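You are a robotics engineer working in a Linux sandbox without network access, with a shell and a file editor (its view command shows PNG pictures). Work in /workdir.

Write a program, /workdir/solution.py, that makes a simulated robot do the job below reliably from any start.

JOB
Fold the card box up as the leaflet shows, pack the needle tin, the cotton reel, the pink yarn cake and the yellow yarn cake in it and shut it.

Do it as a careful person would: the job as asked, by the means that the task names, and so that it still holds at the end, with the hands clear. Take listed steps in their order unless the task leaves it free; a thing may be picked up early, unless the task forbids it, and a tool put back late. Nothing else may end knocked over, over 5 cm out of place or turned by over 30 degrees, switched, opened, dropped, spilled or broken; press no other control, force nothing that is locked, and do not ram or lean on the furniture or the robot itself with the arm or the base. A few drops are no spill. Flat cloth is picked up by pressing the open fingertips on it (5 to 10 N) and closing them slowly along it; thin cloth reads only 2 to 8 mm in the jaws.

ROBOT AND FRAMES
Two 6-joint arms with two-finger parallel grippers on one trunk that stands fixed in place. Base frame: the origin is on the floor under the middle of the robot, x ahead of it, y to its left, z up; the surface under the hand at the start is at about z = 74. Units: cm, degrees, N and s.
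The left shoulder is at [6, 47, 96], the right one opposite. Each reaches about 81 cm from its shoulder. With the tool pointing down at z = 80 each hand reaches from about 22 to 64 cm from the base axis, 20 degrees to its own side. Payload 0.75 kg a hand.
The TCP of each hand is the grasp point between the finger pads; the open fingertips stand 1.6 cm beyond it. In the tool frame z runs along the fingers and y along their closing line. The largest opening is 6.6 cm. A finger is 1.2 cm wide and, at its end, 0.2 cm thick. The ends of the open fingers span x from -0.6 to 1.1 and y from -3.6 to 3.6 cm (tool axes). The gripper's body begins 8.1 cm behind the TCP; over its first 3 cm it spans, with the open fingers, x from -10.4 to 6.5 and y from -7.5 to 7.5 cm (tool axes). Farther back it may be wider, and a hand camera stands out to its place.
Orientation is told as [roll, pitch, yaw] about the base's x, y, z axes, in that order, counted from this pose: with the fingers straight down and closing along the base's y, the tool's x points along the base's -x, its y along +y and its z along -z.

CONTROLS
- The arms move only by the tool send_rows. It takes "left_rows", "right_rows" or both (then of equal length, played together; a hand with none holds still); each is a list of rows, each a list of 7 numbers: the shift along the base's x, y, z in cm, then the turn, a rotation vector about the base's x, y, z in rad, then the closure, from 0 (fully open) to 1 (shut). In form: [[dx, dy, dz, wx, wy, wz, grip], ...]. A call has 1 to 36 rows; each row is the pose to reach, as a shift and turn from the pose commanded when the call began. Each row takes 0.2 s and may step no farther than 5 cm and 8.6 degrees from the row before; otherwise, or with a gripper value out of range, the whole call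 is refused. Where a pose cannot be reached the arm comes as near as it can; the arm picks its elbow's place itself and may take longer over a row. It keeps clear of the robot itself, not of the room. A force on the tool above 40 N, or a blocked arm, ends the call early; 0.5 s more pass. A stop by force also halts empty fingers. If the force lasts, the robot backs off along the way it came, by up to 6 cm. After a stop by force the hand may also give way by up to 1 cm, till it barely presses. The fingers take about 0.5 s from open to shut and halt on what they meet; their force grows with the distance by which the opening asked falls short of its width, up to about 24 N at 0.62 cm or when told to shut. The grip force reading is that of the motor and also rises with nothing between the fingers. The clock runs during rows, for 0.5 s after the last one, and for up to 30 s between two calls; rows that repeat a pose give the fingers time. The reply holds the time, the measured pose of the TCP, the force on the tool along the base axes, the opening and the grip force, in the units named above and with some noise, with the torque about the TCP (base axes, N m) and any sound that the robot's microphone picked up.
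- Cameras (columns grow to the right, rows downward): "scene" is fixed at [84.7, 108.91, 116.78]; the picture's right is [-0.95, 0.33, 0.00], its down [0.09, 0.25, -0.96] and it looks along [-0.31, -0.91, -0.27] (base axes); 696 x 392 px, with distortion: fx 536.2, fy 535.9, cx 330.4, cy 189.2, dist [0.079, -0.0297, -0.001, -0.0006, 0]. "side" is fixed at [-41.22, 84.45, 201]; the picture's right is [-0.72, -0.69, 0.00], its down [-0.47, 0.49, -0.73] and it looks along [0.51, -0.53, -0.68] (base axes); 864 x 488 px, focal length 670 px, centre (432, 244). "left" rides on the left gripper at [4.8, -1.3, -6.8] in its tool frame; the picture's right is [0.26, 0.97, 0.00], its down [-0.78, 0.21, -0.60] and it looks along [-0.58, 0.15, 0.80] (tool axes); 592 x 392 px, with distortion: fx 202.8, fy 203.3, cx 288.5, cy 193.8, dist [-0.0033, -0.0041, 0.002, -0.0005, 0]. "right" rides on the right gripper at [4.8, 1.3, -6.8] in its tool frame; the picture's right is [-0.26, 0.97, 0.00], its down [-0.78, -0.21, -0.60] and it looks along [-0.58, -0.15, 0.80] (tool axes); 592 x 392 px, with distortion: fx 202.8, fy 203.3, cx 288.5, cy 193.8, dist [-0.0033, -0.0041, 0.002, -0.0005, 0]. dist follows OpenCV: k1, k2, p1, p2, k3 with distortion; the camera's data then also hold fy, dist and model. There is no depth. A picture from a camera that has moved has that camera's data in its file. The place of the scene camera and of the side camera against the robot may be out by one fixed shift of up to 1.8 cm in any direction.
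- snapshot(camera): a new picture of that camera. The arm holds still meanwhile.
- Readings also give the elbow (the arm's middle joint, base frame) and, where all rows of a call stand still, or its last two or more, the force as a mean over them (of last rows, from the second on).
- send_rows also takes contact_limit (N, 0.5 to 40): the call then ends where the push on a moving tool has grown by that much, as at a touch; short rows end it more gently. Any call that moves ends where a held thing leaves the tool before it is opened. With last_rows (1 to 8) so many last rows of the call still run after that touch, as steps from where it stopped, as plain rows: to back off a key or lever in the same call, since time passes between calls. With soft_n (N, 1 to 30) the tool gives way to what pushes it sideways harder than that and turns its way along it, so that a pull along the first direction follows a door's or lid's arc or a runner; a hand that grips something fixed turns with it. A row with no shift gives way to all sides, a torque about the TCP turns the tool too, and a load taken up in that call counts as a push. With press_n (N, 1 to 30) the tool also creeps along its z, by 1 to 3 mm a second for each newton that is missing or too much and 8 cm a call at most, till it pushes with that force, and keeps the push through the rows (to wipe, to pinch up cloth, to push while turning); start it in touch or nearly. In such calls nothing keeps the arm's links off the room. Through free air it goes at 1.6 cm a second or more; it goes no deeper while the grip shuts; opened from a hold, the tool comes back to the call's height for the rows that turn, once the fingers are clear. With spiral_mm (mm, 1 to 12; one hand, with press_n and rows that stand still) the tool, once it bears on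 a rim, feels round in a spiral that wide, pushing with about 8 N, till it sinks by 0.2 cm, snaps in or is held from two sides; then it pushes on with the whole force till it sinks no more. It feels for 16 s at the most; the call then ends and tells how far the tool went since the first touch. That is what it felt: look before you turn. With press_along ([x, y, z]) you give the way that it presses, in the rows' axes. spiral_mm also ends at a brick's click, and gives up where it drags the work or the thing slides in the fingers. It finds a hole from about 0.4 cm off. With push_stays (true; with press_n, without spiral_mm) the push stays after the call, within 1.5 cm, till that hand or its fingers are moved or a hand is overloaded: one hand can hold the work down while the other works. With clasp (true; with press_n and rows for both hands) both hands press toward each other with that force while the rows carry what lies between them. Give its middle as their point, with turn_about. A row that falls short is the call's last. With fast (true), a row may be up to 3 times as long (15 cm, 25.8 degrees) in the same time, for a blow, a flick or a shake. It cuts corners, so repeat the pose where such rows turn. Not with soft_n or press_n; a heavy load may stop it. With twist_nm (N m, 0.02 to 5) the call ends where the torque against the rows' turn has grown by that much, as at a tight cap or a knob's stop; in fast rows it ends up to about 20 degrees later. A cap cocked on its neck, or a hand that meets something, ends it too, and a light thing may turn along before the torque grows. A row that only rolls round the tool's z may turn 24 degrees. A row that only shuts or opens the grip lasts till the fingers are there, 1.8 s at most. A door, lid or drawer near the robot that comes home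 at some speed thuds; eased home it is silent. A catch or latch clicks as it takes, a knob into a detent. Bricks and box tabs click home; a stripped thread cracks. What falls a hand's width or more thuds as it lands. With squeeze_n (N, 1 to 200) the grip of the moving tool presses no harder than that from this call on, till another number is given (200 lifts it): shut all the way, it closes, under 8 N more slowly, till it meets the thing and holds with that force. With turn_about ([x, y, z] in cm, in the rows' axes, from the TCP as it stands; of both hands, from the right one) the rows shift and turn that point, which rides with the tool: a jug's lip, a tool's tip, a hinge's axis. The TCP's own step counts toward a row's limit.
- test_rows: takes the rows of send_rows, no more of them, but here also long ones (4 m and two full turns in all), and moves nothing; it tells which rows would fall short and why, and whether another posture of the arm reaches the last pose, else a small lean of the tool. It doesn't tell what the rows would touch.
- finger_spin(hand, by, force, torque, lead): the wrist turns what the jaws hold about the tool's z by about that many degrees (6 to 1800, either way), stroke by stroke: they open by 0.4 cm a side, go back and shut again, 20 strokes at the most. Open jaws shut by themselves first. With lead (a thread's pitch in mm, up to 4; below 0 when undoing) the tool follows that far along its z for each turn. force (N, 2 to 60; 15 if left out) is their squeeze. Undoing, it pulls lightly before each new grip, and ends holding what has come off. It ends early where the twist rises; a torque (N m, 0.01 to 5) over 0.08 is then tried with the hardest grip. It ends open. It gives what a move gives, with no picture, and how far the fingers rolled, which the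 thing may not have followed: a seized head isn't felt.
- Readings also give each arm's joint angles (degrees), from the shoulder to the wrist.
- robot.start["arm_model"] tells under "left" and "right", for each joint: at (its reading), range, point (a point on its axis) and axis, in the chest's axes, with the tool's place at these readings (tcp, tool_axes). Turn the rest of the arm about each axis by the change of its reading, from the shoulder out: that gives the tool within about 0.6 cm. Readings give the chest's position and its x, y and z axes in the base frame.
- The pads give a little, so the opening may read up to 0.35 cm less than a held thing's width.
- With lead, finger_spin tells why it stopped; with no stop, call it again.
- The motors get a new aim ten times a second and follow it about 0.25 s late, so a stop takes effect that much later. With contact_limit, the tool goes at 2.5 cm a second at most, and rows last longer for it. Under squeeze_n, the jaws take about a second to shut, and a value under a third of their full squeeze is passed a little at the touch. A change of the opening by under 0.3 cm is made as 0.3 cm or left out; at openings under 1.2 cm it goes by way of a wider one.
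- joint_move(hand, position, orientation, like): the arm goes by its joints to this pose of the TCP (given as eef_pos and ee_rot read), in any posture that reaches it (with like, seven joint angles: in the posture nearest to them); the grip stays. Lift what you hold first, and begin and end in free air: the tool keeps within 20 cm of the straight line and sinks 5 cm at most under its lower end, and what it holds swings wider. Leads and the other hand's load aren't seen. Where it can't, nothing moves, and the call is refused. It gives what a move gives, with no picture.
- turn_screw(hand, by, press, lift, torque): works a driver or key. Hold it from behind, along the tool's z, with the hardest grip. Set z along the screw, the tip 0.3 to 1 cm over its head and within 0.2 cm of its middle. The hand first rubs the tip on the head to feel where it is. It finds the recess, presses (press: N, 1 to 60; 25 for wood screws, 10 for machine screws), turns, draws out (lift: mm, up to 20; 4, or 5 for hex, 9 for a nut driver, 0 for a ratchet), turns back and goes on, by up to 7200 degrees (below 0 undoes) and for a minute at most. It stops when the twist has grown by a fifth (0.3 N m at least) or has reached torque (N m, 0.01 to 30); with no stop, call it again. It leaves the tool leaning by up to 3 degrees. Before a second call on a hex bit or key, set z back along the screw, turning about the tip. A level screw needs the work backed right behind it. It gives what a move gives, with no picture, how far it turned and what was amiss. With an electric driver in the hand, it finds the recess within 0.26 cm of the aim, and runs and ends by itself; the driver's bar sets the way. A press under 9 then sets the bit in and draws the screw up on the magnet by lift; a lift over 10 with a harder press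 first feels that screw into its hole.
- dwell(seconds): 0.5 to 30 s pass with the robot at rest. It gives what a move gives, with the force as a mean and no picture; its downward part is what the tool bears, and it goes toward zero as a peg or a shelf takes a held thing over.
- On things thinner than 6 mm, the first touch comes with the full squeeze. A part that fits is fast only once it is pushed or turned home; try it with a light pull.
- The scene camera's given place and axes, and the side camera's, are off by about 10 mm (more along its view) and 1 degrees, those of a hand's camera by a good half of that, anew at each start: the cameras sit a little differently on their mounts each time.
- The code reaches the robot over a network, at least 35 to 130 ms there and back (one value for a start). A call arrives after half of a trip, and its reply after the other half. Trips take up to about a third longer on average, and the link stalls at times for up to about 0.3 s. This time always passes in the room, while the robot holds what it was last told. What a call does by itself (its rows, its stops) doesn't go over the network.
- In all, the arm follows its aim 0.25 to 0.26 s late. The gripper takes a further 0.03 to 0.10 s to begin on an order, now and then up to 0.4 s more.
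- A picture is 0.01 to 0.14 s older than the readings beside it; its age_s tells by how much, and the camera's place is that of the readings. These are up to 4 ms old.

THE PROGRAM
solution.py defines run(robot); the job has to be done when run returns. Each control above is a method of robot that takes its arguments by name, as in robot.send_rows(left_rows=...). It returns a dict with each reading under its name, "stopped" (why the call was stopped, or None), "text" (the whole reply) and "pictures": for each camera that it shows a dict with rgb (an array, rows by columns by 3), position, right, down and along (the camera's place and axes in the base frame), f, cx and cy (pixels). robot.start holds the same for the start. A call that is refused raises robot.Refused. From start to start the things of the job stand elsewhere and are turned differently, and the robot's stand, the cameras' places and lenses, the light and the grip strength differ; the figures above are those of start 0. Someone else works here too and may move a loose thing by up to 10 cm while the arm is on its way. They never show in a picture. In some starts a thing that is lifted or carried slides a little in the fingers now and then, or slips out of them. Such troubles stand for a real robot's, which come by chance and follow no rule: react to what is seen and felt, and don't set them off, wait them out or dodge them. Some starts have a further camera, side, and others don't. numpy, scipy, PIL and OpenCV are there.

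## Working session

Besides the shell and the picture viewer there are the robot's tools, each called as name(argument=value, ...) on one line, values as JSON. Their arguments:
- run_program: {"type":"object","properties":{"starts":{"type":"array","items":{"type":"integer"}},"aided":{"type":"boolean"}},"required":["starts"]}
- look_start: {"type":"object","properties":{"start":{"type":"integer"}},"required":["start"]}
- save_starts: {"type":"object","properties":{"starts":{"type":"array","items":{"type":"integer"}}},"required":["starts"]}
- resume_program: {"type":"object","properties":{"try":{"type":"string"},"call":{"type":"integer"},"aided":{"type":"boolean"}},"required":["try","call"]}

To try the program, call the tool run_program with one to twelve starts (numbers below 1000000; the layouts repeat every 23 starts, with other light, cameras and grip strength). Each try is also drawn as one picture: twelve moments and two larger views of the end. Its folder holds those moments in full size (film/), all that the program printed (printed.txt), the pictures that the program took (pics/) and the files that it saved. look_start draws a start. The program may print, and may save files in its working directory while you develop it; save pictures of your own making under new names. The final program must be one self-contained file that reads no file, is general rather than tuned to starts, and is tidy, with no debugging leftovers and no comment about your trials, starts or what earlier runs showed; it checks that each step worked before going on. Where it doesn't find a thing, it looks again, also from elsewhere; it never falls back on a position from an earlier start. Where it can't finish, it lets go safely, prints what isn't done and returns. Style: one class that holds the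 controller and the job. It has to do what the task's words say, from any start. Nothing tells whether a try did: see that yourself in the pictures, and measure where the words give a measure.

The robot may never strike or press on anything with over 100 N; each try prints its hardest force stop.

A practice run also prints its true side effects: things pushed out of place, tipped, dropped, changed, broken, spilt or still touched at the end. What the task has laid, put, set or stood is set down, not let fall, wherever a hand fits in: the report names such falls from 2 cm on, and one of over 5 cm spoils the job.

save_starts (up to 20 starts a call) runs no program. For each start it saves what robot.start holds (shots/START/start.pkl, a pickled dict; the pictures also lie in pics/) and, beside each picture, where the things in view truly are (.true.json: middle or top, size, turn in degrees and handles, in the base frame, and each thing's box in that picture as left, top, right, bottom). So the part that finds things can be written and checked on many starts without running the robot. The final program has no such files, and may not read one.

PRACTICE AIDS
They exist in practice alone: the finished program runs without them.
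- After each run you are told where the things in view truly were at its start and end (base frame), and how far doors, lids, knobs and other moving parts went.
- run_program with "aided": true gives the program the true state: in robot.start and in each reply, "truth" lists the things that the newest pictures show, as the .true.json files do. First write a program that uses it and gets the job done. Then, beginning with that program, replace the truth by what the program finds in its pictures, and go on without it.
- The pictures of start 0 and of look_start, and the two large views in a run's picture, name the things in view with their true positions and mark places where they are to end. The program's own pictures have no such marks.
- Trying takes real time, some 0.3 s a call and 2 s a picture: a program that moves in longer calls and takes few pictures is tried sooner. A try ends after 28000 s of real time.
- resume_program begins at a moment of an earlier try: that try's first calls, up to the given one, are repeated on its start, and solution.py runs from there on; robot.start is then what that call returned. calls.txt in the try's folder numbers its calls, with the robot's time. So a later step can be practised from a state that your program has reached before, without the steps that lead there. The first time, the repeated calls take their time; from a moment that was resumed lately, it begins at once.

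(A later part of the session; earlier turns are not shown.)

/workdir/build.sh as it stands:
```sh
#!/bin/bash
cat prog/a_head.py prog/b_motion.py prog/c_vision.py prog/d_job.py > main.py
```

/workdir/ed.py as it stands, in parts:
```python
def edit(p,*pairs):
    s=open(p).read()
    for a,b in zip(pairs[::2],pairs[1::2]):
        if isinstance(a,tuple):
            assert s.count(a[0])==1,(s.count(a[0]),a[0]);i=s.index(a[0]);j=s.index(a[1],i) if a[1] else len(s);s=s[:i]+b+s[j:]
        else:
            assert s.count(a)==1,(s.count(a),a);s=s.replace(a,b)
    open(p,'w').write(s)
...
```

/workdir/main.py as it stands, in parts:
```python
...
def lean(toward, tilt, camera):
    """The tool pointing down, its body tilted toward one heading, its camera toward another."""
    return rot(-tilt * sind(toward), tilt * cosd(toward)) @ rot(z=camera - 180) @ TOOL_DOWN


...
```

```bash
cd /workdir && sed -n 1,380p prog/d_job.py
```

```text
    # Getting ready.

    def until(self, done, act, tries=4):
        """Act and check till a step has worked; after a mishap, back off and begin with a look."""
        for attempt in range(tries + 1):
            try:
                if done():
                    return
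                if attempt < tries:
                    act(attempt)
            except (RuntimeError, self.robot.Refused):
                self.back_off()
        raise RuntimeError('it did not work in several tries')

    def post(self, hand, place, leaning):
        """A way in the box frame from one in the base frame that is given for the left hand."""
        k = HANDS[hand]
        tool = lean(k * leaning[0], leaning[1], k * leaning[2])
        return Way(self.in_box_frame((place[0], k * place[1])) + vec(0, 0, place[2]),
                   self.axes.T @ tool * vec(1, self.mirror, 1), OPEN)

    def survey(self):
        """Look round with both hands, find the blank and calibrate the arms on it."""
        views = [self.read_picture(hand, self.robot.start['pictures'][hand]) for hand in HANDS]
        for hand in HANDS:
            self.travel(hand, self.post(hand, *SURVEY[-1]))
        for posts in (SURVEY, SEARCH, SURVEY):
            for hand in HANDS:
                for post in posts:
                    self.travel(hand, self.post(hand, *post), hold=2)
                    views.append(self.snapshot(hand))
                self.travel(hand, self.post(hand, *SURVEY[-1]))
            if self.find_blank(views):
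                self.surveyed = views
                return
            views = []
        raise RuntimeError('the blank is not to be seen')

    def fit_blank(self, views, reach):
        fits = [self.fit_box(view, self.angles, PANELS, (), reach, floating=True) for view in views]
        return [fit for fit in fits if fit.share > 0.8 and len(fit.points) > 25]

    def find_blank(self, views):
        fingers = {}
        for hand in HANDS:
            trials = [self.fit_fingers(view) for view in views if view.hand == hand][-3:]
            self.mounts[hand], fingers[hand] = max(
                trials, key=lambda trial: (np.abs(trial[1](trial[0])) < 1).sum())
        for view in views:
            self.place_camera(view, self.offsets[view.hand], self.mounts[view.hand])
        guesses = []
        for mirror in (1, -1):
            self.origin, self.axes = vec(42, 0, TABLE_HEIGHT), np.diag(vec(1, mirror, 1))
            self.search_box(views, range(-90, 91, 3), 35)
            guesses.append((sum(fit.share ** 4 for fit in self.fit_blank(views, 30)),
                            mirror, self.origin, self.axes))
        _, self.mirror, self.origin, self.axes = max(guesses)
        self.front, self.back = ('right', 'left')[::self.mirror]
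        for reach in (30, 12, 5):
            fits = self.fit_blank(views, reach)
            error = self.calibrate(fits, fingers)
            for view in views:
                self.place_camera(view, self.offsets[view.hand], self.mounts[view.hand])
        self.find_table_edge(views)
        counts = [sum(fit.view.hand == hand for fit in fits) for hand in HANDS]
        return error < 1 and min(counts) >= 3

    def find_table_edge(self, views):
        """Find the line from which on all pictures agree in showing the table's top."""
        xs, ys = np.arange(15, 38, 0.5), np.arange(-50, 51)
        seen, table = np.zeros(len(xs)), np.zeros(len(xs))
        for view in views:
            blank = cv2.dilate(self.box_mask(view, self.angles, self.origin, self.axes),
                               np.ones((9, 9)))
            lit = (view.light > -0.9) * (1 - blank)
            seen += self.rectified(view, lit, xs, ys).sum(1)
            table += self.rectified(view, lit * (view.kinds == OUTSIDE), xs, ys).sum(1)
        self.table_edge = xs[np.argmax(table > 0.88 * seen)]

    def find_things(self):
        for name in THINGS:
            sightings = [sighting for view in self.surveyed
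                         for sighting in self.find_thing(view, name)]
            if sightings:
                self.places[name] = min(sightings, key=lambda sighting: sighting[1])[0]
            else:
                self.search_thing(name)

    def search_thing(self, name):
        """Look for a thing from place after place, first on the side where it was last seen."""
        last = self.places.get(name, np.zeros(3))[1]
        for hand in sorted(HANDS, key=lambda hand: -HANDS[hand] * last):
            for other in HANDS:
                self.stand_by(other)
            for post in SEARCH:
                self.travel(hand, self.post(hand, *post), hold=2)
                sightings = self.find_thing(self.snapshot(hand), name)
                if sightings:
                    self.places[name] = sightings[0][0]
                    self.stand_by(hand)
                    return
        raise RuntimeError(f'the {name} is not to be seen')

    def in_the_way(self, name, place):
        """Whether a thing there is in the work area or in the blank's way to it."""
        radius = THINGS[name].length / 2
        spot = place[:2] * vec(1, self.mirror)
        if np.linalg.norm(spot - np.clip(spot, *WORK_AREA)) < radius:
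            return True
        shift, turn = self.way_to(FOLDING_Y, near=True)
        rim = np.vstack([flat.rim for flat in PANELS.values()])
        swept = np.vstack([rim @ rot(z=part * turn).T + part * shift
                           for part in np.linspace(0.2, 1, 9)])
        return np.linalg.norm(swept - self.in_box_frame(place), axis=1).min() < radius + 2.5

    def parking_place(self, name):
        """The nearest bare spot of table that is out of the way."""
        here = self.places[name]
        others = [place[:2] for other, place in self.places.items() if other != name]
        spots = [vec(x, np.sign(here[1]) * y) for x in range(30, 55, 2) for y in range(34, 53, 2)]
        for spot in sorted(spots, key=lambda spot: np.linalg.norm(spot - here[:2])):
            if (spot[0] > self.table_edge + 6 and not self.in_the_way(name, spot * vec(1, 0.95))
                    and all(np.linalg.norm(spot - other) > 11 for other in others)):
                return spot
        raise RuntimeError(f'there is no room to put the {name} aside')

    def clear_work_area(self):
        def blocking():
            return [name for name, place in self.places.items() if self.in_the_way(name, place)]

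        def put_aside(_):
            name = blocking()[0]
            hand = self.sight_thing(name)
            if name in blocking():
                spot = self.parking_place(name)
                self.pick_up(hand, name)
                self.carry(hand, name, self.in_box_frame(spot), 4.5)
        self.until(lambda: not blocking(), put_aside, 10)
        for hand in HANDS:
            self.stand_by(hand)

    # Moving the box.

    def way_to(self, y, near):
        """The shift and the turn, in the box frame, that put the box square at its work place:
        near the robot to reach its far panels, else with room and table round its near ones."""
        x = NEAR_X if near else max(FAR_X, self.table_edge + 11)
        return self.in_box_frame((x, self.mirror * y)), heading(self.axes[0])

    def bring_box(self, y, look, near=False):
        for _ in range(8):
            shift, turn = self.way_to(y, near)
            if (np.abs(self.axes @ shift)[:2] < (0.9, 1.8)).all() and abs(turn) < 4:
                return
            slide = self.pull_tray if self.angles['inner wall'] > 45 else self.drag_blank
            slide(shift, turn)
            self.origin, self.axes = self.origin + self.axes @ shift, self.axes @ rot(z=turn)
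            for hand in HANDS:
                self.stand_by(hand)
            look()
        raise RuntimeError('the box does not slide into place')

    def drag_blank(self, shift, turn):
        """Slide the blank under the fingertips of both hands, which outrun it a little.

        It turns much more readily while it slides, so a short way gets a detour.
        """
        detour = vec(0, -np.clip(abs(turn) - np.linalg.norm(shift), 0, 4), 0)
        ways = {}
        for hand, y in ((self.back, 18), (self.front, -4)):
            self.press(hand, 0, y, lean(90 * np.sign(y), 25, 90 * np.sign(y)), 0, 8)
            path = [1.15 * part * shift + (1 - abs(2 * part - 1)) * detour
                    + rot(z=1.3 * part * turn) @ vec(0, y, 0.45) for part in np.linspace(0, 1, 7)]
            ways[hand] = [Way(tip, push=1.3 * unit(tip - before) + vec(0, 0, -8))
                          for before, tip in zip(path, path[1:])]
            ways[hand] += [Way(push=vec(0, 0, -8)), Way(push=NO_PUSH)]
        self.move(ways, step=1)
        self.move({hand: [Way(self.aim(hand).tip + vec(0, 0, 8))] for hand in HANDS})

    def grip_tray(self):
        self.travel(self.front, Way(TRAY_GRIP + vec(0, 0, 5), lean(0, 0, 180), 3.3))
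        self.go(self.front, Way(TRAY_GRIP), Way(opening=0), hold=3)
        if not 0.5 < self.gap(self.front) < 1.3:
            raise RuntimeError('the front wall is not between the fingers')

    def pull_tray(self, shift, turn):
        self.stand_by(self.back, 38)
        self.grip_tray()
        self.go(self.front, Way(shift + rot(z=turn) @ TRAY_GRIP, lean(0, 0, 180 + turn)), step=1.2,
                hold=2)
        self.go(self.front, Way(opening=2.6), hold=2)

    # Folding.

    def fold_flank(self, name, hand, y, crease, width, roll, opening, most, seconds):
        """Fold a side or a wing while the other hand holds the card down.

        The outer fingertip lifts the panel's edge by friction, then bends the panel far past
        upright, since the crease springs back by two fifths.
        """
        s = name[1]
        home, holder = (1, self.front) if hand == self.back else (-1, self.back)

        def at(out, up, push=(0, 0), roll=roll, tilt=0, gap=opening, aside=0):
            outer = vec(s * (crease + out), y + home * aside, up + 0.48 * sind(tilt))
            return Way(outer - vec(s * cosd(roll), 0, -sind(roll)) * gap / 2,
                       rot(y=s * roll) @ lean(90 * home, tilt, 90 * home), gap,
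                       vec(-s * push[0], 0, push[1]))

        def bending(angle, force=1):
            force *= 2.5 + max(angle - 120, 0) / 30
            out, up = rot(z=angle)[:2, :2] @ vec(width - 1.25, -HALF_CARD) + vec(0, HALF_CARD)
            return at(out, up, force * vec(sind(angle), cosd(angle)), 0, 30, 2.5, 1.5)

        def go(ways, brace=0, **pace):
            held = [Way(push=vec(s * brace, 0, -20))] * len(ways)
            self.move({hand: ways, holder: held}, **pace)

        def lift(rest, force, angles):
            edge, below = width * cosd(rest), max(width * sind(rest) - 0.15, 0)
            go([at(edge + 0.7, 0.9), at(edge + 0.6, 0.3), at(edge + 0.55, 0, (0, -2))], step=1.5,
               hold=2)
            go([at(edge - 0.22, 0, (3, -2)), at(edge - 0.22, 0.15, (force, 0))], 0.6 * force,
               step=0.3, hold=3)
            go([at(width * cosd(a) - 0.22, width * sind(a) - below, (force, 0)) for a in angles],
               0.6 * force, step=0.33, hold=2)

        rest = max(self.angles[name], 0)
        out = width + 0.7 if rest < 40 else width * cosd(rest - 20) + 1
        self.travel(hand, at(out, 9, gap=opening if rest < 40 else OPEN))
        if not self.push[holder].any():
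            self.press(holder, -s * 4.3, y + 1.5, lean(90, 38, 90), 0, 20)
        if rest < 7:
            lift(0, 6.5, (10, 32))
            go([at(width + 0.9, 3)], step=1.5)
            rest = 12
        if rest < 40:
            lift(rest, 4.5, np.linspace(rest, 52, 4)[1:])
            if rest < 22 and s * (self.aim(hand).tip - self.tip(hand))[0] > 1.7:
                go([at(width + 1.5, 5)], step=1.5)
                return
        else:
            go([at(out, 2.5, gap=OPEN)])
        go([at(width * (0.9 * cosd(a) + 0.1 * (cosd(a) - sind(a) + part)) + HALF_CARD * sind(a),
               width * part, (force, 0), 0, tilt, gap)
            for a, part, force, tilt, gap in ((55, 0.62, 4, 13, 0.75 * opening),
                                              (72, 0.66, 3, 30, 2.5))], step=0.6)
        go([bending(a) for a in np.linspace(90, most, 5)], step=0.6, hold=2)
        told = most
        for _ in range(5):
            tip = self.tip(hand)
            reached = heading((s * tip[0] - crease + 1.25, tip[2] - 0.38)) + 1
            if reached > most - 2.5:
                break
            told = min(told + most - reached, most + 30)
            go([bending(told)], step=0.3, hold=2)
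        self.wait(seconds)
        go([bending(a, 0) for a in np.linspace(most - 10, 100, 3)]
           + [at(1.6, up, (0, 0), 0, 30, 2.5) for up in (width - 1, 8)], step=1.2)
        self.angles[name] = min(0.59 * reached, 96.5)

    def fold_side(self, s):
        """Bend a side till it stays upright: if it leans out, its ears jam under the wall's top."""
        name = 'side', s
        panels = [part for part in PANELS if part[0] not in ('front ear', 'back ear')]
        look = partial(self.look, self.front, 4 * s, -13, [name], panels)

        def done():
            self.stand_by(self.back)
            look()
            return self.angles[name] > 87.5

        def act(_):
            self.bring_box(FOLDING_Y, look, near=s > 0)
            most, seconds = next(bend for below, *bend in SIDE_BENDS if self.angles[name] < below)
            self.fold_flank(name, self.front, -6.5 if s > 0 else -2, 8.15, 5.32, 3.5, OPEN, most,
                            seconds)
        self.until(done, act, 8)

    def fold_ear(self, name):
        """Take an ear between the fingers and swing it in, far past square."""
        s = name[1]
        k, hand, holder = (1, self.back, self.front) if name[0] == 'back ear' else (
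            -1, self.front, self.back)
        look = partial(self.look, hand, 3 * s, 13 * k, [name],
                       [part for part in PANELS if part == name or part[0] != name[0]],
                       [{name: angle} for angle in range(-50, 111, 5)])

        def at(angle, height=3.2, opening=0.0):
            wall = 8.15 + (height - HALF_CARD) * cosd(self.angles['side', s])
            return Way(vec(s * (wall - 4.5 * sind(angle)), k * (8.31 + 4.5 * cosd(angle)), height),
                       lean(0, 0, k * s * (90 + max(angle, -8))), opening)

        def done():
            look()
            return self.angles[name] > 80

        def act(attempt):
            if not self.push[holder].any():
                self.bring_box(FOLDING_Y, look)
                self.press(holder, 0, -11.5 * k, lean(-90 * k, 38, -90 * k), OPEN, 20)
            rest, most = self.angles[name], 156 + 3 * attempt
            start = max(rest, -8)
            self.travel(hand, at(rest, 7.5, 5.5))
            self.go(hand, at(rest, 3.2, 5.5), at(start, 3.2, 1.5), at(start), step=1.5, hold=2)
            if not 0.08 < self.gap(hand) < 0.5:
                raise RuntimeError('the ear is not between the fingers')
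            self.go(hand, *map(at, np.linspace(start, most, 26)), hold=20)
            self.go(hand, *map(at, np.linspace(most, 90, 11)), at(90, 3.2, 2.4), at(90, 3.2, 2.4),
                    at(90, 7.5, 2.4), step=1.5)
            self.angles[name] = 90.0
        self.until(done, act)

    def fold_ears(self):
        """The ears start out splayed, the more so the farther their side was bent."""
        ends = {'front ear': self.back, 'back ear': self.front}
        for end in ends:
            for s in (-1, 1):
                self.angles[end, s] = -3.3 * max(self.angles['side', s] - 83, 0)
        for end, idle in ends.items():
            self.stand_by(idle)
            for s in (-1, 1):
                self.fold_ear((end, s))

    def at_front(self, out, up, roll=3.5, opening=OPEN, push=(0, 0), finger=1):
        """The front hand's outer (1) or inner (-1) fingertip, from the front wall's crease."""
        middle = vec(0, -8.66 - out, up) + finger * vec(0, cosd(roll), sind(roll)) * opening / 2
        return Way(middle, rot(x=roll) @ lean(0, 0, 180), opening, vec(0, *push))

    def work_front(self, ways, brace=0, down=25, **pace):
        held = [Way(push=vec(0, -brace, -down))] * len(ways)
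        self.move({self.front: ways, self.back: held}, **pace)

    def hold_floor(self, look):
        if not self.push[self.back].any():
            self.bring_box(FOLDING_Y, look)
            self.press(self.back, 0, 7, lean(90, 38, 90), 0, 25)

    def raise_front_wall(self):
        """Lift the front strip's edge by friction, roll the fingertip under it and raise it."""
        at, go = self.at_front, self.work_front
        look = partial(self.look, self.front, 0, -15, ['front wall'])

        def done():
            look()
            return self.angles['front wall'] > 33

        def act(attempt):
            self.hold_floor(look)
            force = 3.5 + 0.7 * attempt
            self.travel(self.front, at(11.7, 8))
            go([at(11.7, 1), at(11.7, 0.3), at(11.7, 0.3)], step=2)
            go([at(11.7, 0, push=(0, -4))], step=1, hold=1)
            go([at(10.9, 0, push=(force, -4)), at(10.8, 1.2, 12, push=(force, 0))], 3, step=0.33)
            go([at(10.2, 2.8, 35, push=(2.5, 0.5))], 3, step=0.4)
            go([at(9.7 * cosd(a) + HALF_CARD * sind(a), HALF_CARD + 9.7 * sind(a), roll,
                   push=1.5 * vec(sind(a), cosd(a)))
                for a, roll in ((25, 50), (45, 45), (65, 35), (90, 30))], step=0.7, hold=3)
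            go([at(5, 8.3, 30), at(9, 6, 30), at(15.5, 5, 30)])
            self.angles['front wall'] = 42.0
        self.stand_by(self.back)
        self.until(done, act)

    def lock_front_wall(self):
        """Roll the inner wall over the ears and press its tabs into the floor's slots."""
        at, go = self.at_front, partial(self.work_front, down=17)

        def on_inner_wall(angle):
            top = min(0.85 * angle, 90)
            return (vec(0, 5.46) + 0.66 * vec(-sind(top), cosd(top))
                    + rot(z=angle)[:2, :2] @ vec(HALF_CARD, 3.4))

        def astride(angle, outer, force, shift=(0, 0)):
            span = on_inner_wall(angle) - vec(0.1, outer)
            return at(*(on_inner_wall(angle) + shift), heading((-span[0], span[1])),
                      np.hypot(*span), (0, -force), -1)

        def bend_inner_wall():
            low = min(self.angles['front wall'] - 7, 60)
            self.travel(self.front, at(15.5, 3, 30))
```

```bash
cd /workdir && sed -n 381,760p prog/d_job.py
```

```text
            go([at(9.5 * cosd(low) + 0.4, 9.5 * sind(low), 30, 4.8, finger=-1)]
               + [at(9.3 * cosd(a) + 0.4, 9.3 * sind(a), 30, 4.8, 1.5 * vec(sind(a), cosd(a)), -1)
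                  for a in np.linspace(low, 90, 4)[1:]], step=0.9)
            go([at(*(on_inner_wall(a) + vec(0.2, 0)), 30, 4.8, 2 * vec(cosd(a), -sind(a)), -1)
                for a in (20, 40, 60, 75)], step=0.6)

        def done():
            self.look(self.front, 0, -9, ['front wall'])
            return self.angles['front wall'] > 78 and 'click' in self.sounds

        def act(attempt):
            self.hold_floor(lambda: self.look(self.front, 0, -9))
            if self.angles['inner wall']:
                self.travel(self.front, astride(90, 3.2, 0, (8, 0.6)))
                go([astride(90, 3.2, 0, (0, 0.6))], step=0.8)
            else:
                bend_inner_wall()
            self.angles.update(TRAY_FOLDS)
            for stage in ((90, 3.2, 3), (105, 2.8, 5), (120, 2.5, 5), (135, 2.2, 4), (150, 2.0, 3),
                          (165, 1.8, 2)):
                go([astride(*stage)], step=0.4)
            go([at(-2.7, 0.9, 0, 2.9, (0, -2), -1)], step=0.4)
            go([at(-1.5, 0.9, 0, 1.7, (0, -2), -1), at(-0.33, 0.9, 0, 0, (0, -2))], step=0.3, hold=4)
            go([at(-0.33, 0.9, 0, 0, (0, -2))], hold=8, squeeze_n=5 + attempt)
            go([at(-0.33, 0.4, 0, 0, (0, -14 - 2 * attempt))], step=0.2, hold=3)
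            go([at(-0.33, 0.5, 0, 1.1, (0, -2), 0)], hold=4, squeeze_n=200)
            go([at(-0.33, 0.9, 0, 3, finger=0), at(-0.33, 7, 0, 3, finger=0)])
            if 'click' in self.sounds:
                go([Way(vec(0, -7.85, 8), lean(0, 0, 270), OPEN), Way(vec(0, -7.85, 5.9))], hold=2)
                go([Way(vec(0, -7.85, 5.7), push=vec(0, 0, -20))], hold=4)
                go([Way(vec(0, -7.85, 9), push=NO_PUSH)])
        self.sounds = ''
        self.until(done, act)
        self.angles.update(TRAY_FOLDS)
        self.stand_by(self.back)

    @staticmethod
    def on_lid(wall, lid, along, off):
        """A point along the lid from its crease and off its middle plane, toward the inside."""
        crease = vec(0, 8.66, HALF_CARD) + rot(x=wall) @ vec(0, 5.28, 0)
        return crease + rot(x=wall + lid) @ vec(0, along, off)

    def look_at_tray(self):
        return self.look(self.front, 0, -8, ['back wall'])

    def fold_back_wall(self):
        """Tip the tray back till the lid's end stays off the table, then raise the lid from below."""
        crease = vec(0, 8.66, 0)

        def tipped(angle):
            return Way(crease + rot(x=-angle) @ (TRAY_GRIP - crease),
                       rot(x=-angle) @ lean(0, 0, 180))

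        def raised(*steps):
            return [Way(self.on_lid(angle, 0, along, -0.3)) for angle, along in steps]

        def done():
            self.stand_by(self.front)
            self.look(self.back, 0, 24, ['back wall'])
            return self.angles['back wall'] > 17

        def act(attempt):
            self.stand_by(self.back)
            self.look_at_tray()
            self.bring_box(LID_Y, self.look_at_tray, near=True)
            self.travel(self.back, Way(vec(0, 38, 16), lean(90, 50, 90), 0))
            self.grip_tray()
            most = 46 + 3 * attempt
            self.go(self.front, *map(tipped, np.linspace(0, most, 5)), step=1.5, hold=15)
            self.go(self.front, *map(tipped, np.linspace(most, 0, 5)), Way(push=vec(0, 0, -3)),
                    step=1.5, hold=3)
            self.go(self.back, Way(vec(0, 37, 0.9)), Way(vec(0, 29, 0.9)), step=1.5)
            self.go(self.back, *raised((10, 15), (20, 15), (35, 14.8), (50, 14.5), (65, 14),
                                       (80, 13.5), (88, 13.5)), step=1.2, hold=10)
            self.go(self.back, *raised((80, 13.8), (65, 13.8), (50, 13.8), (35, 13.8)),
                    Way(vec(0, 34, 8)), Way(vec(0, 38, 18)), step=1.5)
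            self.go(self.front, Way(opening=2.6, push=NO_PUSH), hold=2)
            self.angles['back wall'] = 25.0
        self.until(done, act)

    def fold_on_lid(self, name, s, along, least, fold):
        """Fold a wing or the flap while the front hand holds the lid flat on the table."""
        def arc(*angles):
            return [Way(self.on_lid(angle, 0, along, 0.3) - vec(4 * s, 0, 0)) for angle in angles]

        def look_at_lid():
            self.stand_by(self.front)
            self.look(self.back, 0, 24, ['back wall'])

        def done():
            nonlocal rest
            if not self.push[self.front].any():
                look_at_lid()
                self.bring_box(LID_Y, look_at_lid, near=s > 0)
                self.stand_by(self.back, 38)
                rest = self.angles['back wall']
                self.travel(self.front, arc(50)[0]._replace(tool=lean(270, 38, 270), opening=0))
                self.go(self.front, *arc(35, 25, 15, 5, 0), Way(push=vec(0, 0, -20)), step=1.5)
                self.angles['back wall'] = 0.0
            self.look(self.back, 4 * s, 30, [name], LID_PANELS)
            return self.angles[name] > least

        rest = self.angles['back wall']
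        self.until(done, fold, 7)
        self.stand_by(self.back, 38)
        self.go(self.front, Way(push=NO_PUSH), *arc(5, 15, 25, 35, 50), step=1.5)
        self.angles['back wall'] = rest

    def fold_wing(self, s):
        name = 'wing', s

        def fold(attempt):
            more = 4 * attempt if self.angles[name] > 70 else 0
            self.fold_flank(name, self.back, 24.5, 7.7, 4.52, 10, 4.5, 158 + more, 7)
        self.fold_on_lid(name, s, 9.56, 88, fold)

    def fold_flap(self):
        """Fold the flap not quite square, so that it will bear on the front wall from inside."""
        width = 4.58

        def at(out, up, roll=3.5, opening=OPEN, push=(0, 0)):
            middle = vec(0, 30.25 + out, up) + vec(0, -cosd(roll), sind(roll)) * opening / 2
            return Way(middle, rot(x=-roll) @ lean(0, 0, 180), opening, vec(0, -push[0], push[1]))

        def bending(angle, roll=30, opening=5, force=3.5):
            out, up = rot(z=angle)[:2, :2] @ vec(width - 1.3, -HALF_CARD) + vec(0, HALF_CARD)
            return at(out, up, roll, opening, force * vec(sind(angle), cosd(angle)))

        def go(ways, brace=0, **pace):
            held = [Way(push=vec(0, brace, -25))] * len(ways)
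            self.move({self.back: ways, self.front: held}, **pace)

        def fold(attempt):
            force = 4 + 0.8 * attempt
            outside = [at(width + 0.6, 1), at(width + 0.6, 0.3), at(width + 0.6, 0, push=(0, -4))]
            touch = at(width - 0.22, 0, push=(force, -4))
            self.travel(self.back, at(width + 0.6, 9))
            go(outside, step=1.5, hold=1)
            go([touch] + [at(width * cosd(a) - 0.22, width * sind(a), push=(force, 0))
                          for a in (10, 20, 30)], 3, step=0.33, hold=3)
            go([at(width + 1.2, 3)] + outside, step=1.5, hold=1)
            go([touch, at(width - 0.3, 0.6, 12, push=(force, 0)),
                at(width - 0.7, 1.2, 35, push=(3.5, 1))], 3, step=0.25)
            go([at(width - 1.7, 1.9, 45, push=(3, 1.5))], 3, step=0.25)
            go([bending(60, 40, OPEN), bending(90, 30, OPEN), bending(118)], step=0.5, hold=2)
            self.wait(3)
            go([bending(90, force=0), bending(60, force=0), at(4, width - 1.5, 30, 5),
                at(7, 7, 30, 5)], step=1.2)
            self.angles['flap'] = 73.0
        self.fold_on_lid('flap', 0, 3.6, 52, fold)

    # Packing.

    def grasp(self, hand, name):
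        """The way at which the hand can take a thing with least risk of touching anything else."""
        thing, place = THINGS[name], self.places[name]
        target = vec(*place[:2], self.origin[2] + 0.9)
        inward = heading(SHOULDER[hand] - target)
        cameras = (place[2], place[2] + 180) if thing.length > thing.width else (
            inward + np.arange(0, 360, 15))
        body = np.array([(x, y, z) for x, half, z in ((-11.8, 3, -11), (6, 3, -8.5), (0, 7.6, -8.5))
                         for y in (half, -half)])
        others = [other[:2] for key, other in self.places.items() if key != name]
        choices = []
        for camera in cameras:
            for tilt in (0, 10, 20, 30, 40, 48, -10, -20):
                tool = lean(inward, tilt, camera)
                wrist = target - tool @ (FINGERTIP + vec(0, 0, WRIST_TO_TCP)) - SHOULDER[hand]
                roll = abs(wrapped(camera - inward))
                if np.linalg.norm(wrist) > WRIST_REACH - 0.5 or roll > 160:
                    continue
                points = target + body @ tool.T
                leaflet = np.minimum(points[:, 0] - 55, 32 - np.abs(points[:, 1])).max()
                fingers = [target[:2] + s * 4.2 * tool[:2, 1] for s in (1, -1)]
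                room = min([np.linalg.norm(f - other) for f in fingers for other in others] + [6])
                cost = (abs(tilt) / 10 + 20 * abs(tool[2, 1]) + roll / 90 + max(leaflet, 0) - 2 * room
                        + max(np.abs(points[:, 1]).max() - 60, 0) + max(20 - points[:, 0].min(), 0))
                choices.append((cost, Way(self.in_box_frame(place) + vec(0, 0, 0.9),
                                          self.axes.T @ tool * vec(1, self.mirror, 1), OPEN)))
        for _, way in sorted(choices, key=lambda choice: choice[0])[:25]:
            if self.within_reach(hand, way):
                return way
        raise RuntimeError(f'the {name} is out of reach')

    def within_reach(self, hand, way):
        rows = []
        final = self.joints_for(hand, way.tip, way.tool)
        above = self.joints_for(hand, way.tip + vec(0, 0, 10), way.tool)
        for joints in ((self.goal[hand] + above) / 2, above, final):
            load = self.deflection(hand, joints, NO_PUSH)
            rows.append(self.as_row(hand, *self.arm(hand, joints + load / 2)[:2], 0.0))
        return 'fall short' not in self.robot.test_rows(**{hand + '_rows': rows})['text']

    def sight_thing(self, name):
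        """Bring the nearer hand over a thing, ready to take it, and make sure of its place: from
        there or, if it doesn't show from there, by a search."""
        confirmed = False
        for _ in range(6):
            expected = self.places[name]
            hand, other = ('left', 'right') if expected[1] > 0 else ('right', 'left')
            if abs((self.origin + self.axes @ self.aim(other).tip)[1] - expected[1]) < 35:
                self.stand_by(other)
            way = self.grasp(hand, name)
            self.travel(hand, way._replace(tip=way.tip - 9 * way.tool[:, 2]), hold=2)
            sightings = self.find_thing(self.snapshot(hand), name)
            if sightings:
                self.places[name] = sightings[0][0]
            elif confirmed:
                return hand
            else:
                self.search_thing(name)
            confirmed = np.linalg.norm((self.places[name] - expected)[:2]) < 1.5
            if confirmed and sightings:
                return hand
        raise RuntimeError(f'the {name} does not stay in view')

    def holds(self, hand, name):
        return any(abs(self.gap(hand) - grip) < 0.55 for grip in THINGS[name].grips)

    def pick_up(self, hand, name):
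        way = self.grasp(hand, name)
        self.go(hand, *[way._replace(tip=way.tip - back * way.tool[:, 2]) for back in (9, 3)], hold=1)
        self.go(hand, way._replace(tip=2 * way.tip - self.tip(hand) - 3 * way.tool[:, 2]), step=1.5)
        self.go(hand, Way(opening=0), hold=6, squeeze_n=8)
        if not self.holds(hand, name):
            raise RuntimeError(f'the {name} is not between the fingers')

    def carry(self, hand, name, goal, height, tool=None):
        """Carry the held thing at a height, set it down and let go of it."""
        start, goal = self.aim(hand).tip, goal + vec(0, 0, 0.9)
        self.carrying = True
        try:
            self.go(hand, Way(vec(*start[:2], height)), Way(vec(*goal[:2], height), tool))
            self.go(hand, Way(goal + vec(0, 0, 2)), Way(goal), step=1.5, hold=2)
        finally:
            self.carrying = False
            self.places[name][:2] = (self.origin + self.axes @ self.tip(hand))[:2]
        if not self.holds(hand, name):
            raise RuntimeError(f'the {name} has slipped')
        self.go(hand, Way(opening=min(self.gap(hand) + 1.4, OPEN)), hold=3, squeeze_n=200)
        self.go(hand, Way(goal + vec(0, 0, 8)))

    def pack(self, name):
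        """A thing is in if it was held till it stood on the box's floor, or if it's seen there."""
        def done():
            self.stand_by(self.back)
            view = self.look_at_tray()
            away = np.abs(self.in_box_frame(self.places[name])).max()
            return (set_down and away < 6) or (away < 22 and self.shows_in_box(view, name))

        def act(_):
            nonlocal set_down
            set_down = False
            if len(self.places) == len(THINGS):
                self.bring_box(PACKING_Y, self.look_at_tray)
            hand = self.sight_thing(name)
            x, y = THINGS[name].slot
            self.stand_by(self.front if hand == self.back else self.back)
            self.pick_up(hand, name)
            self.carry(hand, name, vec(x, self.mirror * y + 0.15, 2 * HALF_CARD),
                       self.clear_height() + 1 if hand == self.back else 9, lean(0, 0, 180))
            set_down = True

        set_down = False
        self.until(done, act, 6)
        del self.places[name]

    # Shutting.

    def shut_lid(self):
        """Raise the back wall, fold the lid over it and tuck the flap in behind the front wall."""
        def behind(tip, tilt, opening):
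            return Way(tip + vec(0, cosd(tilt), -sind(tilt)) * opening / 2, lean(90, tilt, 180),
                       opening)

        def astride(lid, height=4.6, y=8.75):
            wall = vec(0, y, height)
            top = min((self.on_lid(90, lid, along, -HALF_CARD) for along in np.arange(3, 8, 0.02)),
                      key=lambda point: abs(np.linalg.norm(point - wall) - 6.5))
            return Way((wall + top) / 2, lean(90, heading((y - top[1], top[2] - height)), 180), 6.5)

        def on_flap(lid, flap, along):
            return Way(self.on_lid(90, lid, 16.31, 0) + rot(x=90 + lid + flap) @ vec(0, along, -0.45))

        def look():
            self.stand_by(self.back)
            return self.look(self.front, 0, -12, ['back wall', 'lid'], guesses=LID_STATES)

        def done():
            covered = not self.shows_in_box(look(), 'needle tin')
            return covered and self.angles['back wall'] + self.angles['lid'] > 171

        def check_lid_is_down():
            if self.tip(self.back)[2] > self.aim(self.back).tip[2] + 0.65:
                raise RuntimeError('the lid does not come down')

        def tuck():
            front, back = self.front, self.back
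            self.bring_box(PACKING_Y, look)
            self.travel(back, behind(vec(0, 33, 4), 50, 0) if self.angles['lid'] < 25
                        else astride(48, 4.4, 10.4)._replace(tip=vec(0, 22, 7)))
            self.travel(front, Way(vec(0, -12, 6), lean(270, 55, 270), 4))
            self.go(front, Way(vec(0, -8.95, 3.5)), step=1.5)
            if self.angles['lid'] < 25:
                self.go(back, *[behind(self.on_lid(a, 0, 13.5, -0.3), 50, 0)
                                for a in np.linspace(self.angles['back wall'] - 10, 90, 7)], step=1.2)
                self.go(back, *[behind(self.on_lid(90, lid, along, -0.2), tilt, opening)
                                for lid, along, tilt, opening
                                in ((15, 12, 50, 0), (28, 9, 48, 3), (38, 5.8, 42, 6.5))], step=0.8)
            self.angles.update(LID_STATES[1])
            self.go(back, astride(48, 4.4, 10.4), astride(58, 4.3, 10), astride(64, 4.3, 9),
                    astride(69), step=0.8, hold=2)
            check_lid_is_down()
            self.go(front, Way(vec(0, -13, 4.5)), Way(vec(0, -13, 11.5)), on_flap(69, 30, 3), step=1.2)
            self.go(front, *[on_flap(69, flap, 3) for flap in (55, 75, 95, 114)], step=0.5, hold=2)
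            self.move({front: [on_flap(76, 111, 2.6), on_flap(80, 106, 1.8)],
                       back: [astride(76, 4.4), astride(80, 4.4)]}, step=0.25, hold=2)
            check_lid_is_down()
            self.go(front, Way(vec(0, -10, 7)), Way(vec(0, -14, 10)), step=1)

        def act(_):
            leaving = astride(91.5, 4.2).tip + vec(0, 2, 3)
            if self.angles['back wall'] + self.angles['lid'] < 155:
                tuck()
            else:
                self.travel(self.back, astride(84, 4.3)._replace(tip=leaving))
                self.travel(self.front, Way(vec(0, -14, 10), lean(270, 55, 270), 4))
            self.go(self.back, astride(84, 4.3), astride(90, 4.3), astride(91.5, 4.2), step=0.25)
            self.angles.update(LID_STATES[-1])
            self.go(self.front, Way(vec(0, -6, 9), lean(270, 30, 270)))
            self.go(self.front, Way(vec(0, -6, 5.5)), Way(push=vec(0, 0, -6)), step=0.5)
            self.wait(15)
            self.go(self.back, Way(leaving - vec(0, 1.3, 2.7)), Way(leaving), step=0.5)
            self.go(self.front, Way(vec(0, -6, 8), push=NO_PUSH), step=0.5)
        self.until(done, act, 6)
        self.stand_by(self.front)

    # The job.

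    def steps(self):
        return [('find the blank', self.survey),
                ('find the things', self.find_things),
                ('clear the work area', self.clear_work_area),
                ('fold up the far side', partial(self.fold_side, 1)),
                ('fold up the near side', partial(self.fold_side, -1)),
                ('fold in the ears', self.fold_ears),
                ('raise the front wall', self.raise_front_wall),
                ('lock the front wall', self.lock_front_wall),
                ('fold the back wall', self.fold_back_wall),
                ('fold the far wing', partial(self.fold_wing, 1)),
                ('fold the near wing', partial(self.fold_wing, -1)),
                ('fold the flap', self.fold_flap),
                *[(f'pack the {name}', partial(self.pack, name)) for name in THINGS],
                ('shut the lid', self.shut_lid)]

    def run(self):
        steps = self.steps()
        for index, (_, step) in enumerate(steps):
            try:
                step()
            except (RuntimeError, self.robot.Refused) as trouble:
                self.back_off()
                print(f'Not done, as {trouble}:', ', '.join(name for name, _ in steps[index:]))
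                return
        print('The box is folded, packed and shut.')


def run(robot):
    BoxPacker(robot).run()
```

```bash
cd /workdir && cat ed.py && python3 - <<'E'
from ed import *
edit(D, "lean(90 * np.sign(y), 25, 90 * np.sign(y)), 0, 8)", "lean(90 * np.sign(y), 15, 90 * np.sign(y)), 0, 8)")
E
./build.sh; awk 'length>100{print FILENAME": "FNR": "length": "$0}' prog/*.py
python3 - <<'E'
import ast,re,collections
src=open('/workdir/main.py').read()
t=ast.parse(src)
names=collections.Counter(re.findall(r'[A-Za-z_][A-Za-z_0-9]*',src))
for n in ast.walk(t):
    if isinstance(n,(ast.FunctionDef,ast.ClassDef)) and names[n.name]<2: print('unused def',n.name)
    if isinstance(n,ast.Name) and isinstance(n.ctx,ast.Store) and names[n.id]<2: print('unused name',n.id,n.lineno)
    if isinstance(n,ast.Attribute) and isinstance(n.ctx,ast.Store) and names[n.attr]<2: print('unused attr',n.attr)
# per function unused locals / args
for f in ast.walk(t):
    if isinstance(f,ast.FunctionDef):
        loads={n.id for n in ast.walk(f) if isinstance(n,ast.Name) and isinstance(n.ctx,ast.Load)}
        stores={n.id for n in ast.walk(f) if isinstance(n,ast.Name) and isinstance(n.ctx,ast.Store)}|{a.arg for a in f.args.args}
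        u=stores-loads-{'_','self'}
        if u: print(f.name,f.lineno,u)
E
```

```text
def edit(p,*pairs):
    s=open(p).read()
    for a,b in zip(pairs[::2],pairs[1::2]):
        if isinstance(a,tuple):
            assert s.count(a[0])==1,(s.count(a[0]),a[0]);i=s.index(a[0]);j=s.index(a[1],i) if a[1] else len(s);s=s[:i]+b+s[j:]
        else:
            assert s.count(a)==1,(s.count(a),a);s=s.replace(a,b)
    open(p,'w').write(s)
A,B,C,D='prog/a_head.py','prog/b_motion.py','prog/c_vision.py','prog/d_job.py'
prog/c_vision.py: 266: 101:             return (dict(zip(HANDS, x[:12].reshape(2, 6))), dict(zip(HANDS, x[12:24].reshape(2, 6))),
prog/c_vision.py: 300: 101:         spots = np.array([(x, y, THINGS[name].height + 2 * HALF_CARD) for x in steps for y in steps])
prog/d_job.py: 403: 101:             go([at(-1.5, 0.9, 0, 1.7, (0, -2), -1), at(-0.33, 0.9, 0, 0, (0, -2))], step=0.3, hold=4)
prog/d_job.py: 427: 102:         """Tip the tray back till the lid's end stays off the table, then raise the lid from below."""
prog/d_job.py: 556: 102:                 cost = (abs(tilt) / 10 + 20 * abs(tool[2, 1]) + roll / 90 + max(leaflet, 0) - 2 * room
prog/d_job.py: 602: 102:         self.go(hand, *[way._replace(tip=way.tip - back * way.tool[:, 2]) for back in (9, 3)], hold=1)
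prog/d_job.py: 663: 102:             return Way(self.on_lid(90, lid, 16.31, 0) + rot(x=90 + lid + flap) @ vec(0, along, -0.45))
prog/d_job.py: 686: 102:                                 for a in np.linspace(self.angles['back wall'] - 10, 90, 7)], step=1.2)
prog/d_job.py: 694: 103:             self.go(front, Way(vec(0, -13, 4.5)), Way(vec(0, -13, 11.5)), on_flap(69, 30, 3), step=1.2)
unused def __init__
done 1241 {'rest'}
act 1402 {'set_down'}
```

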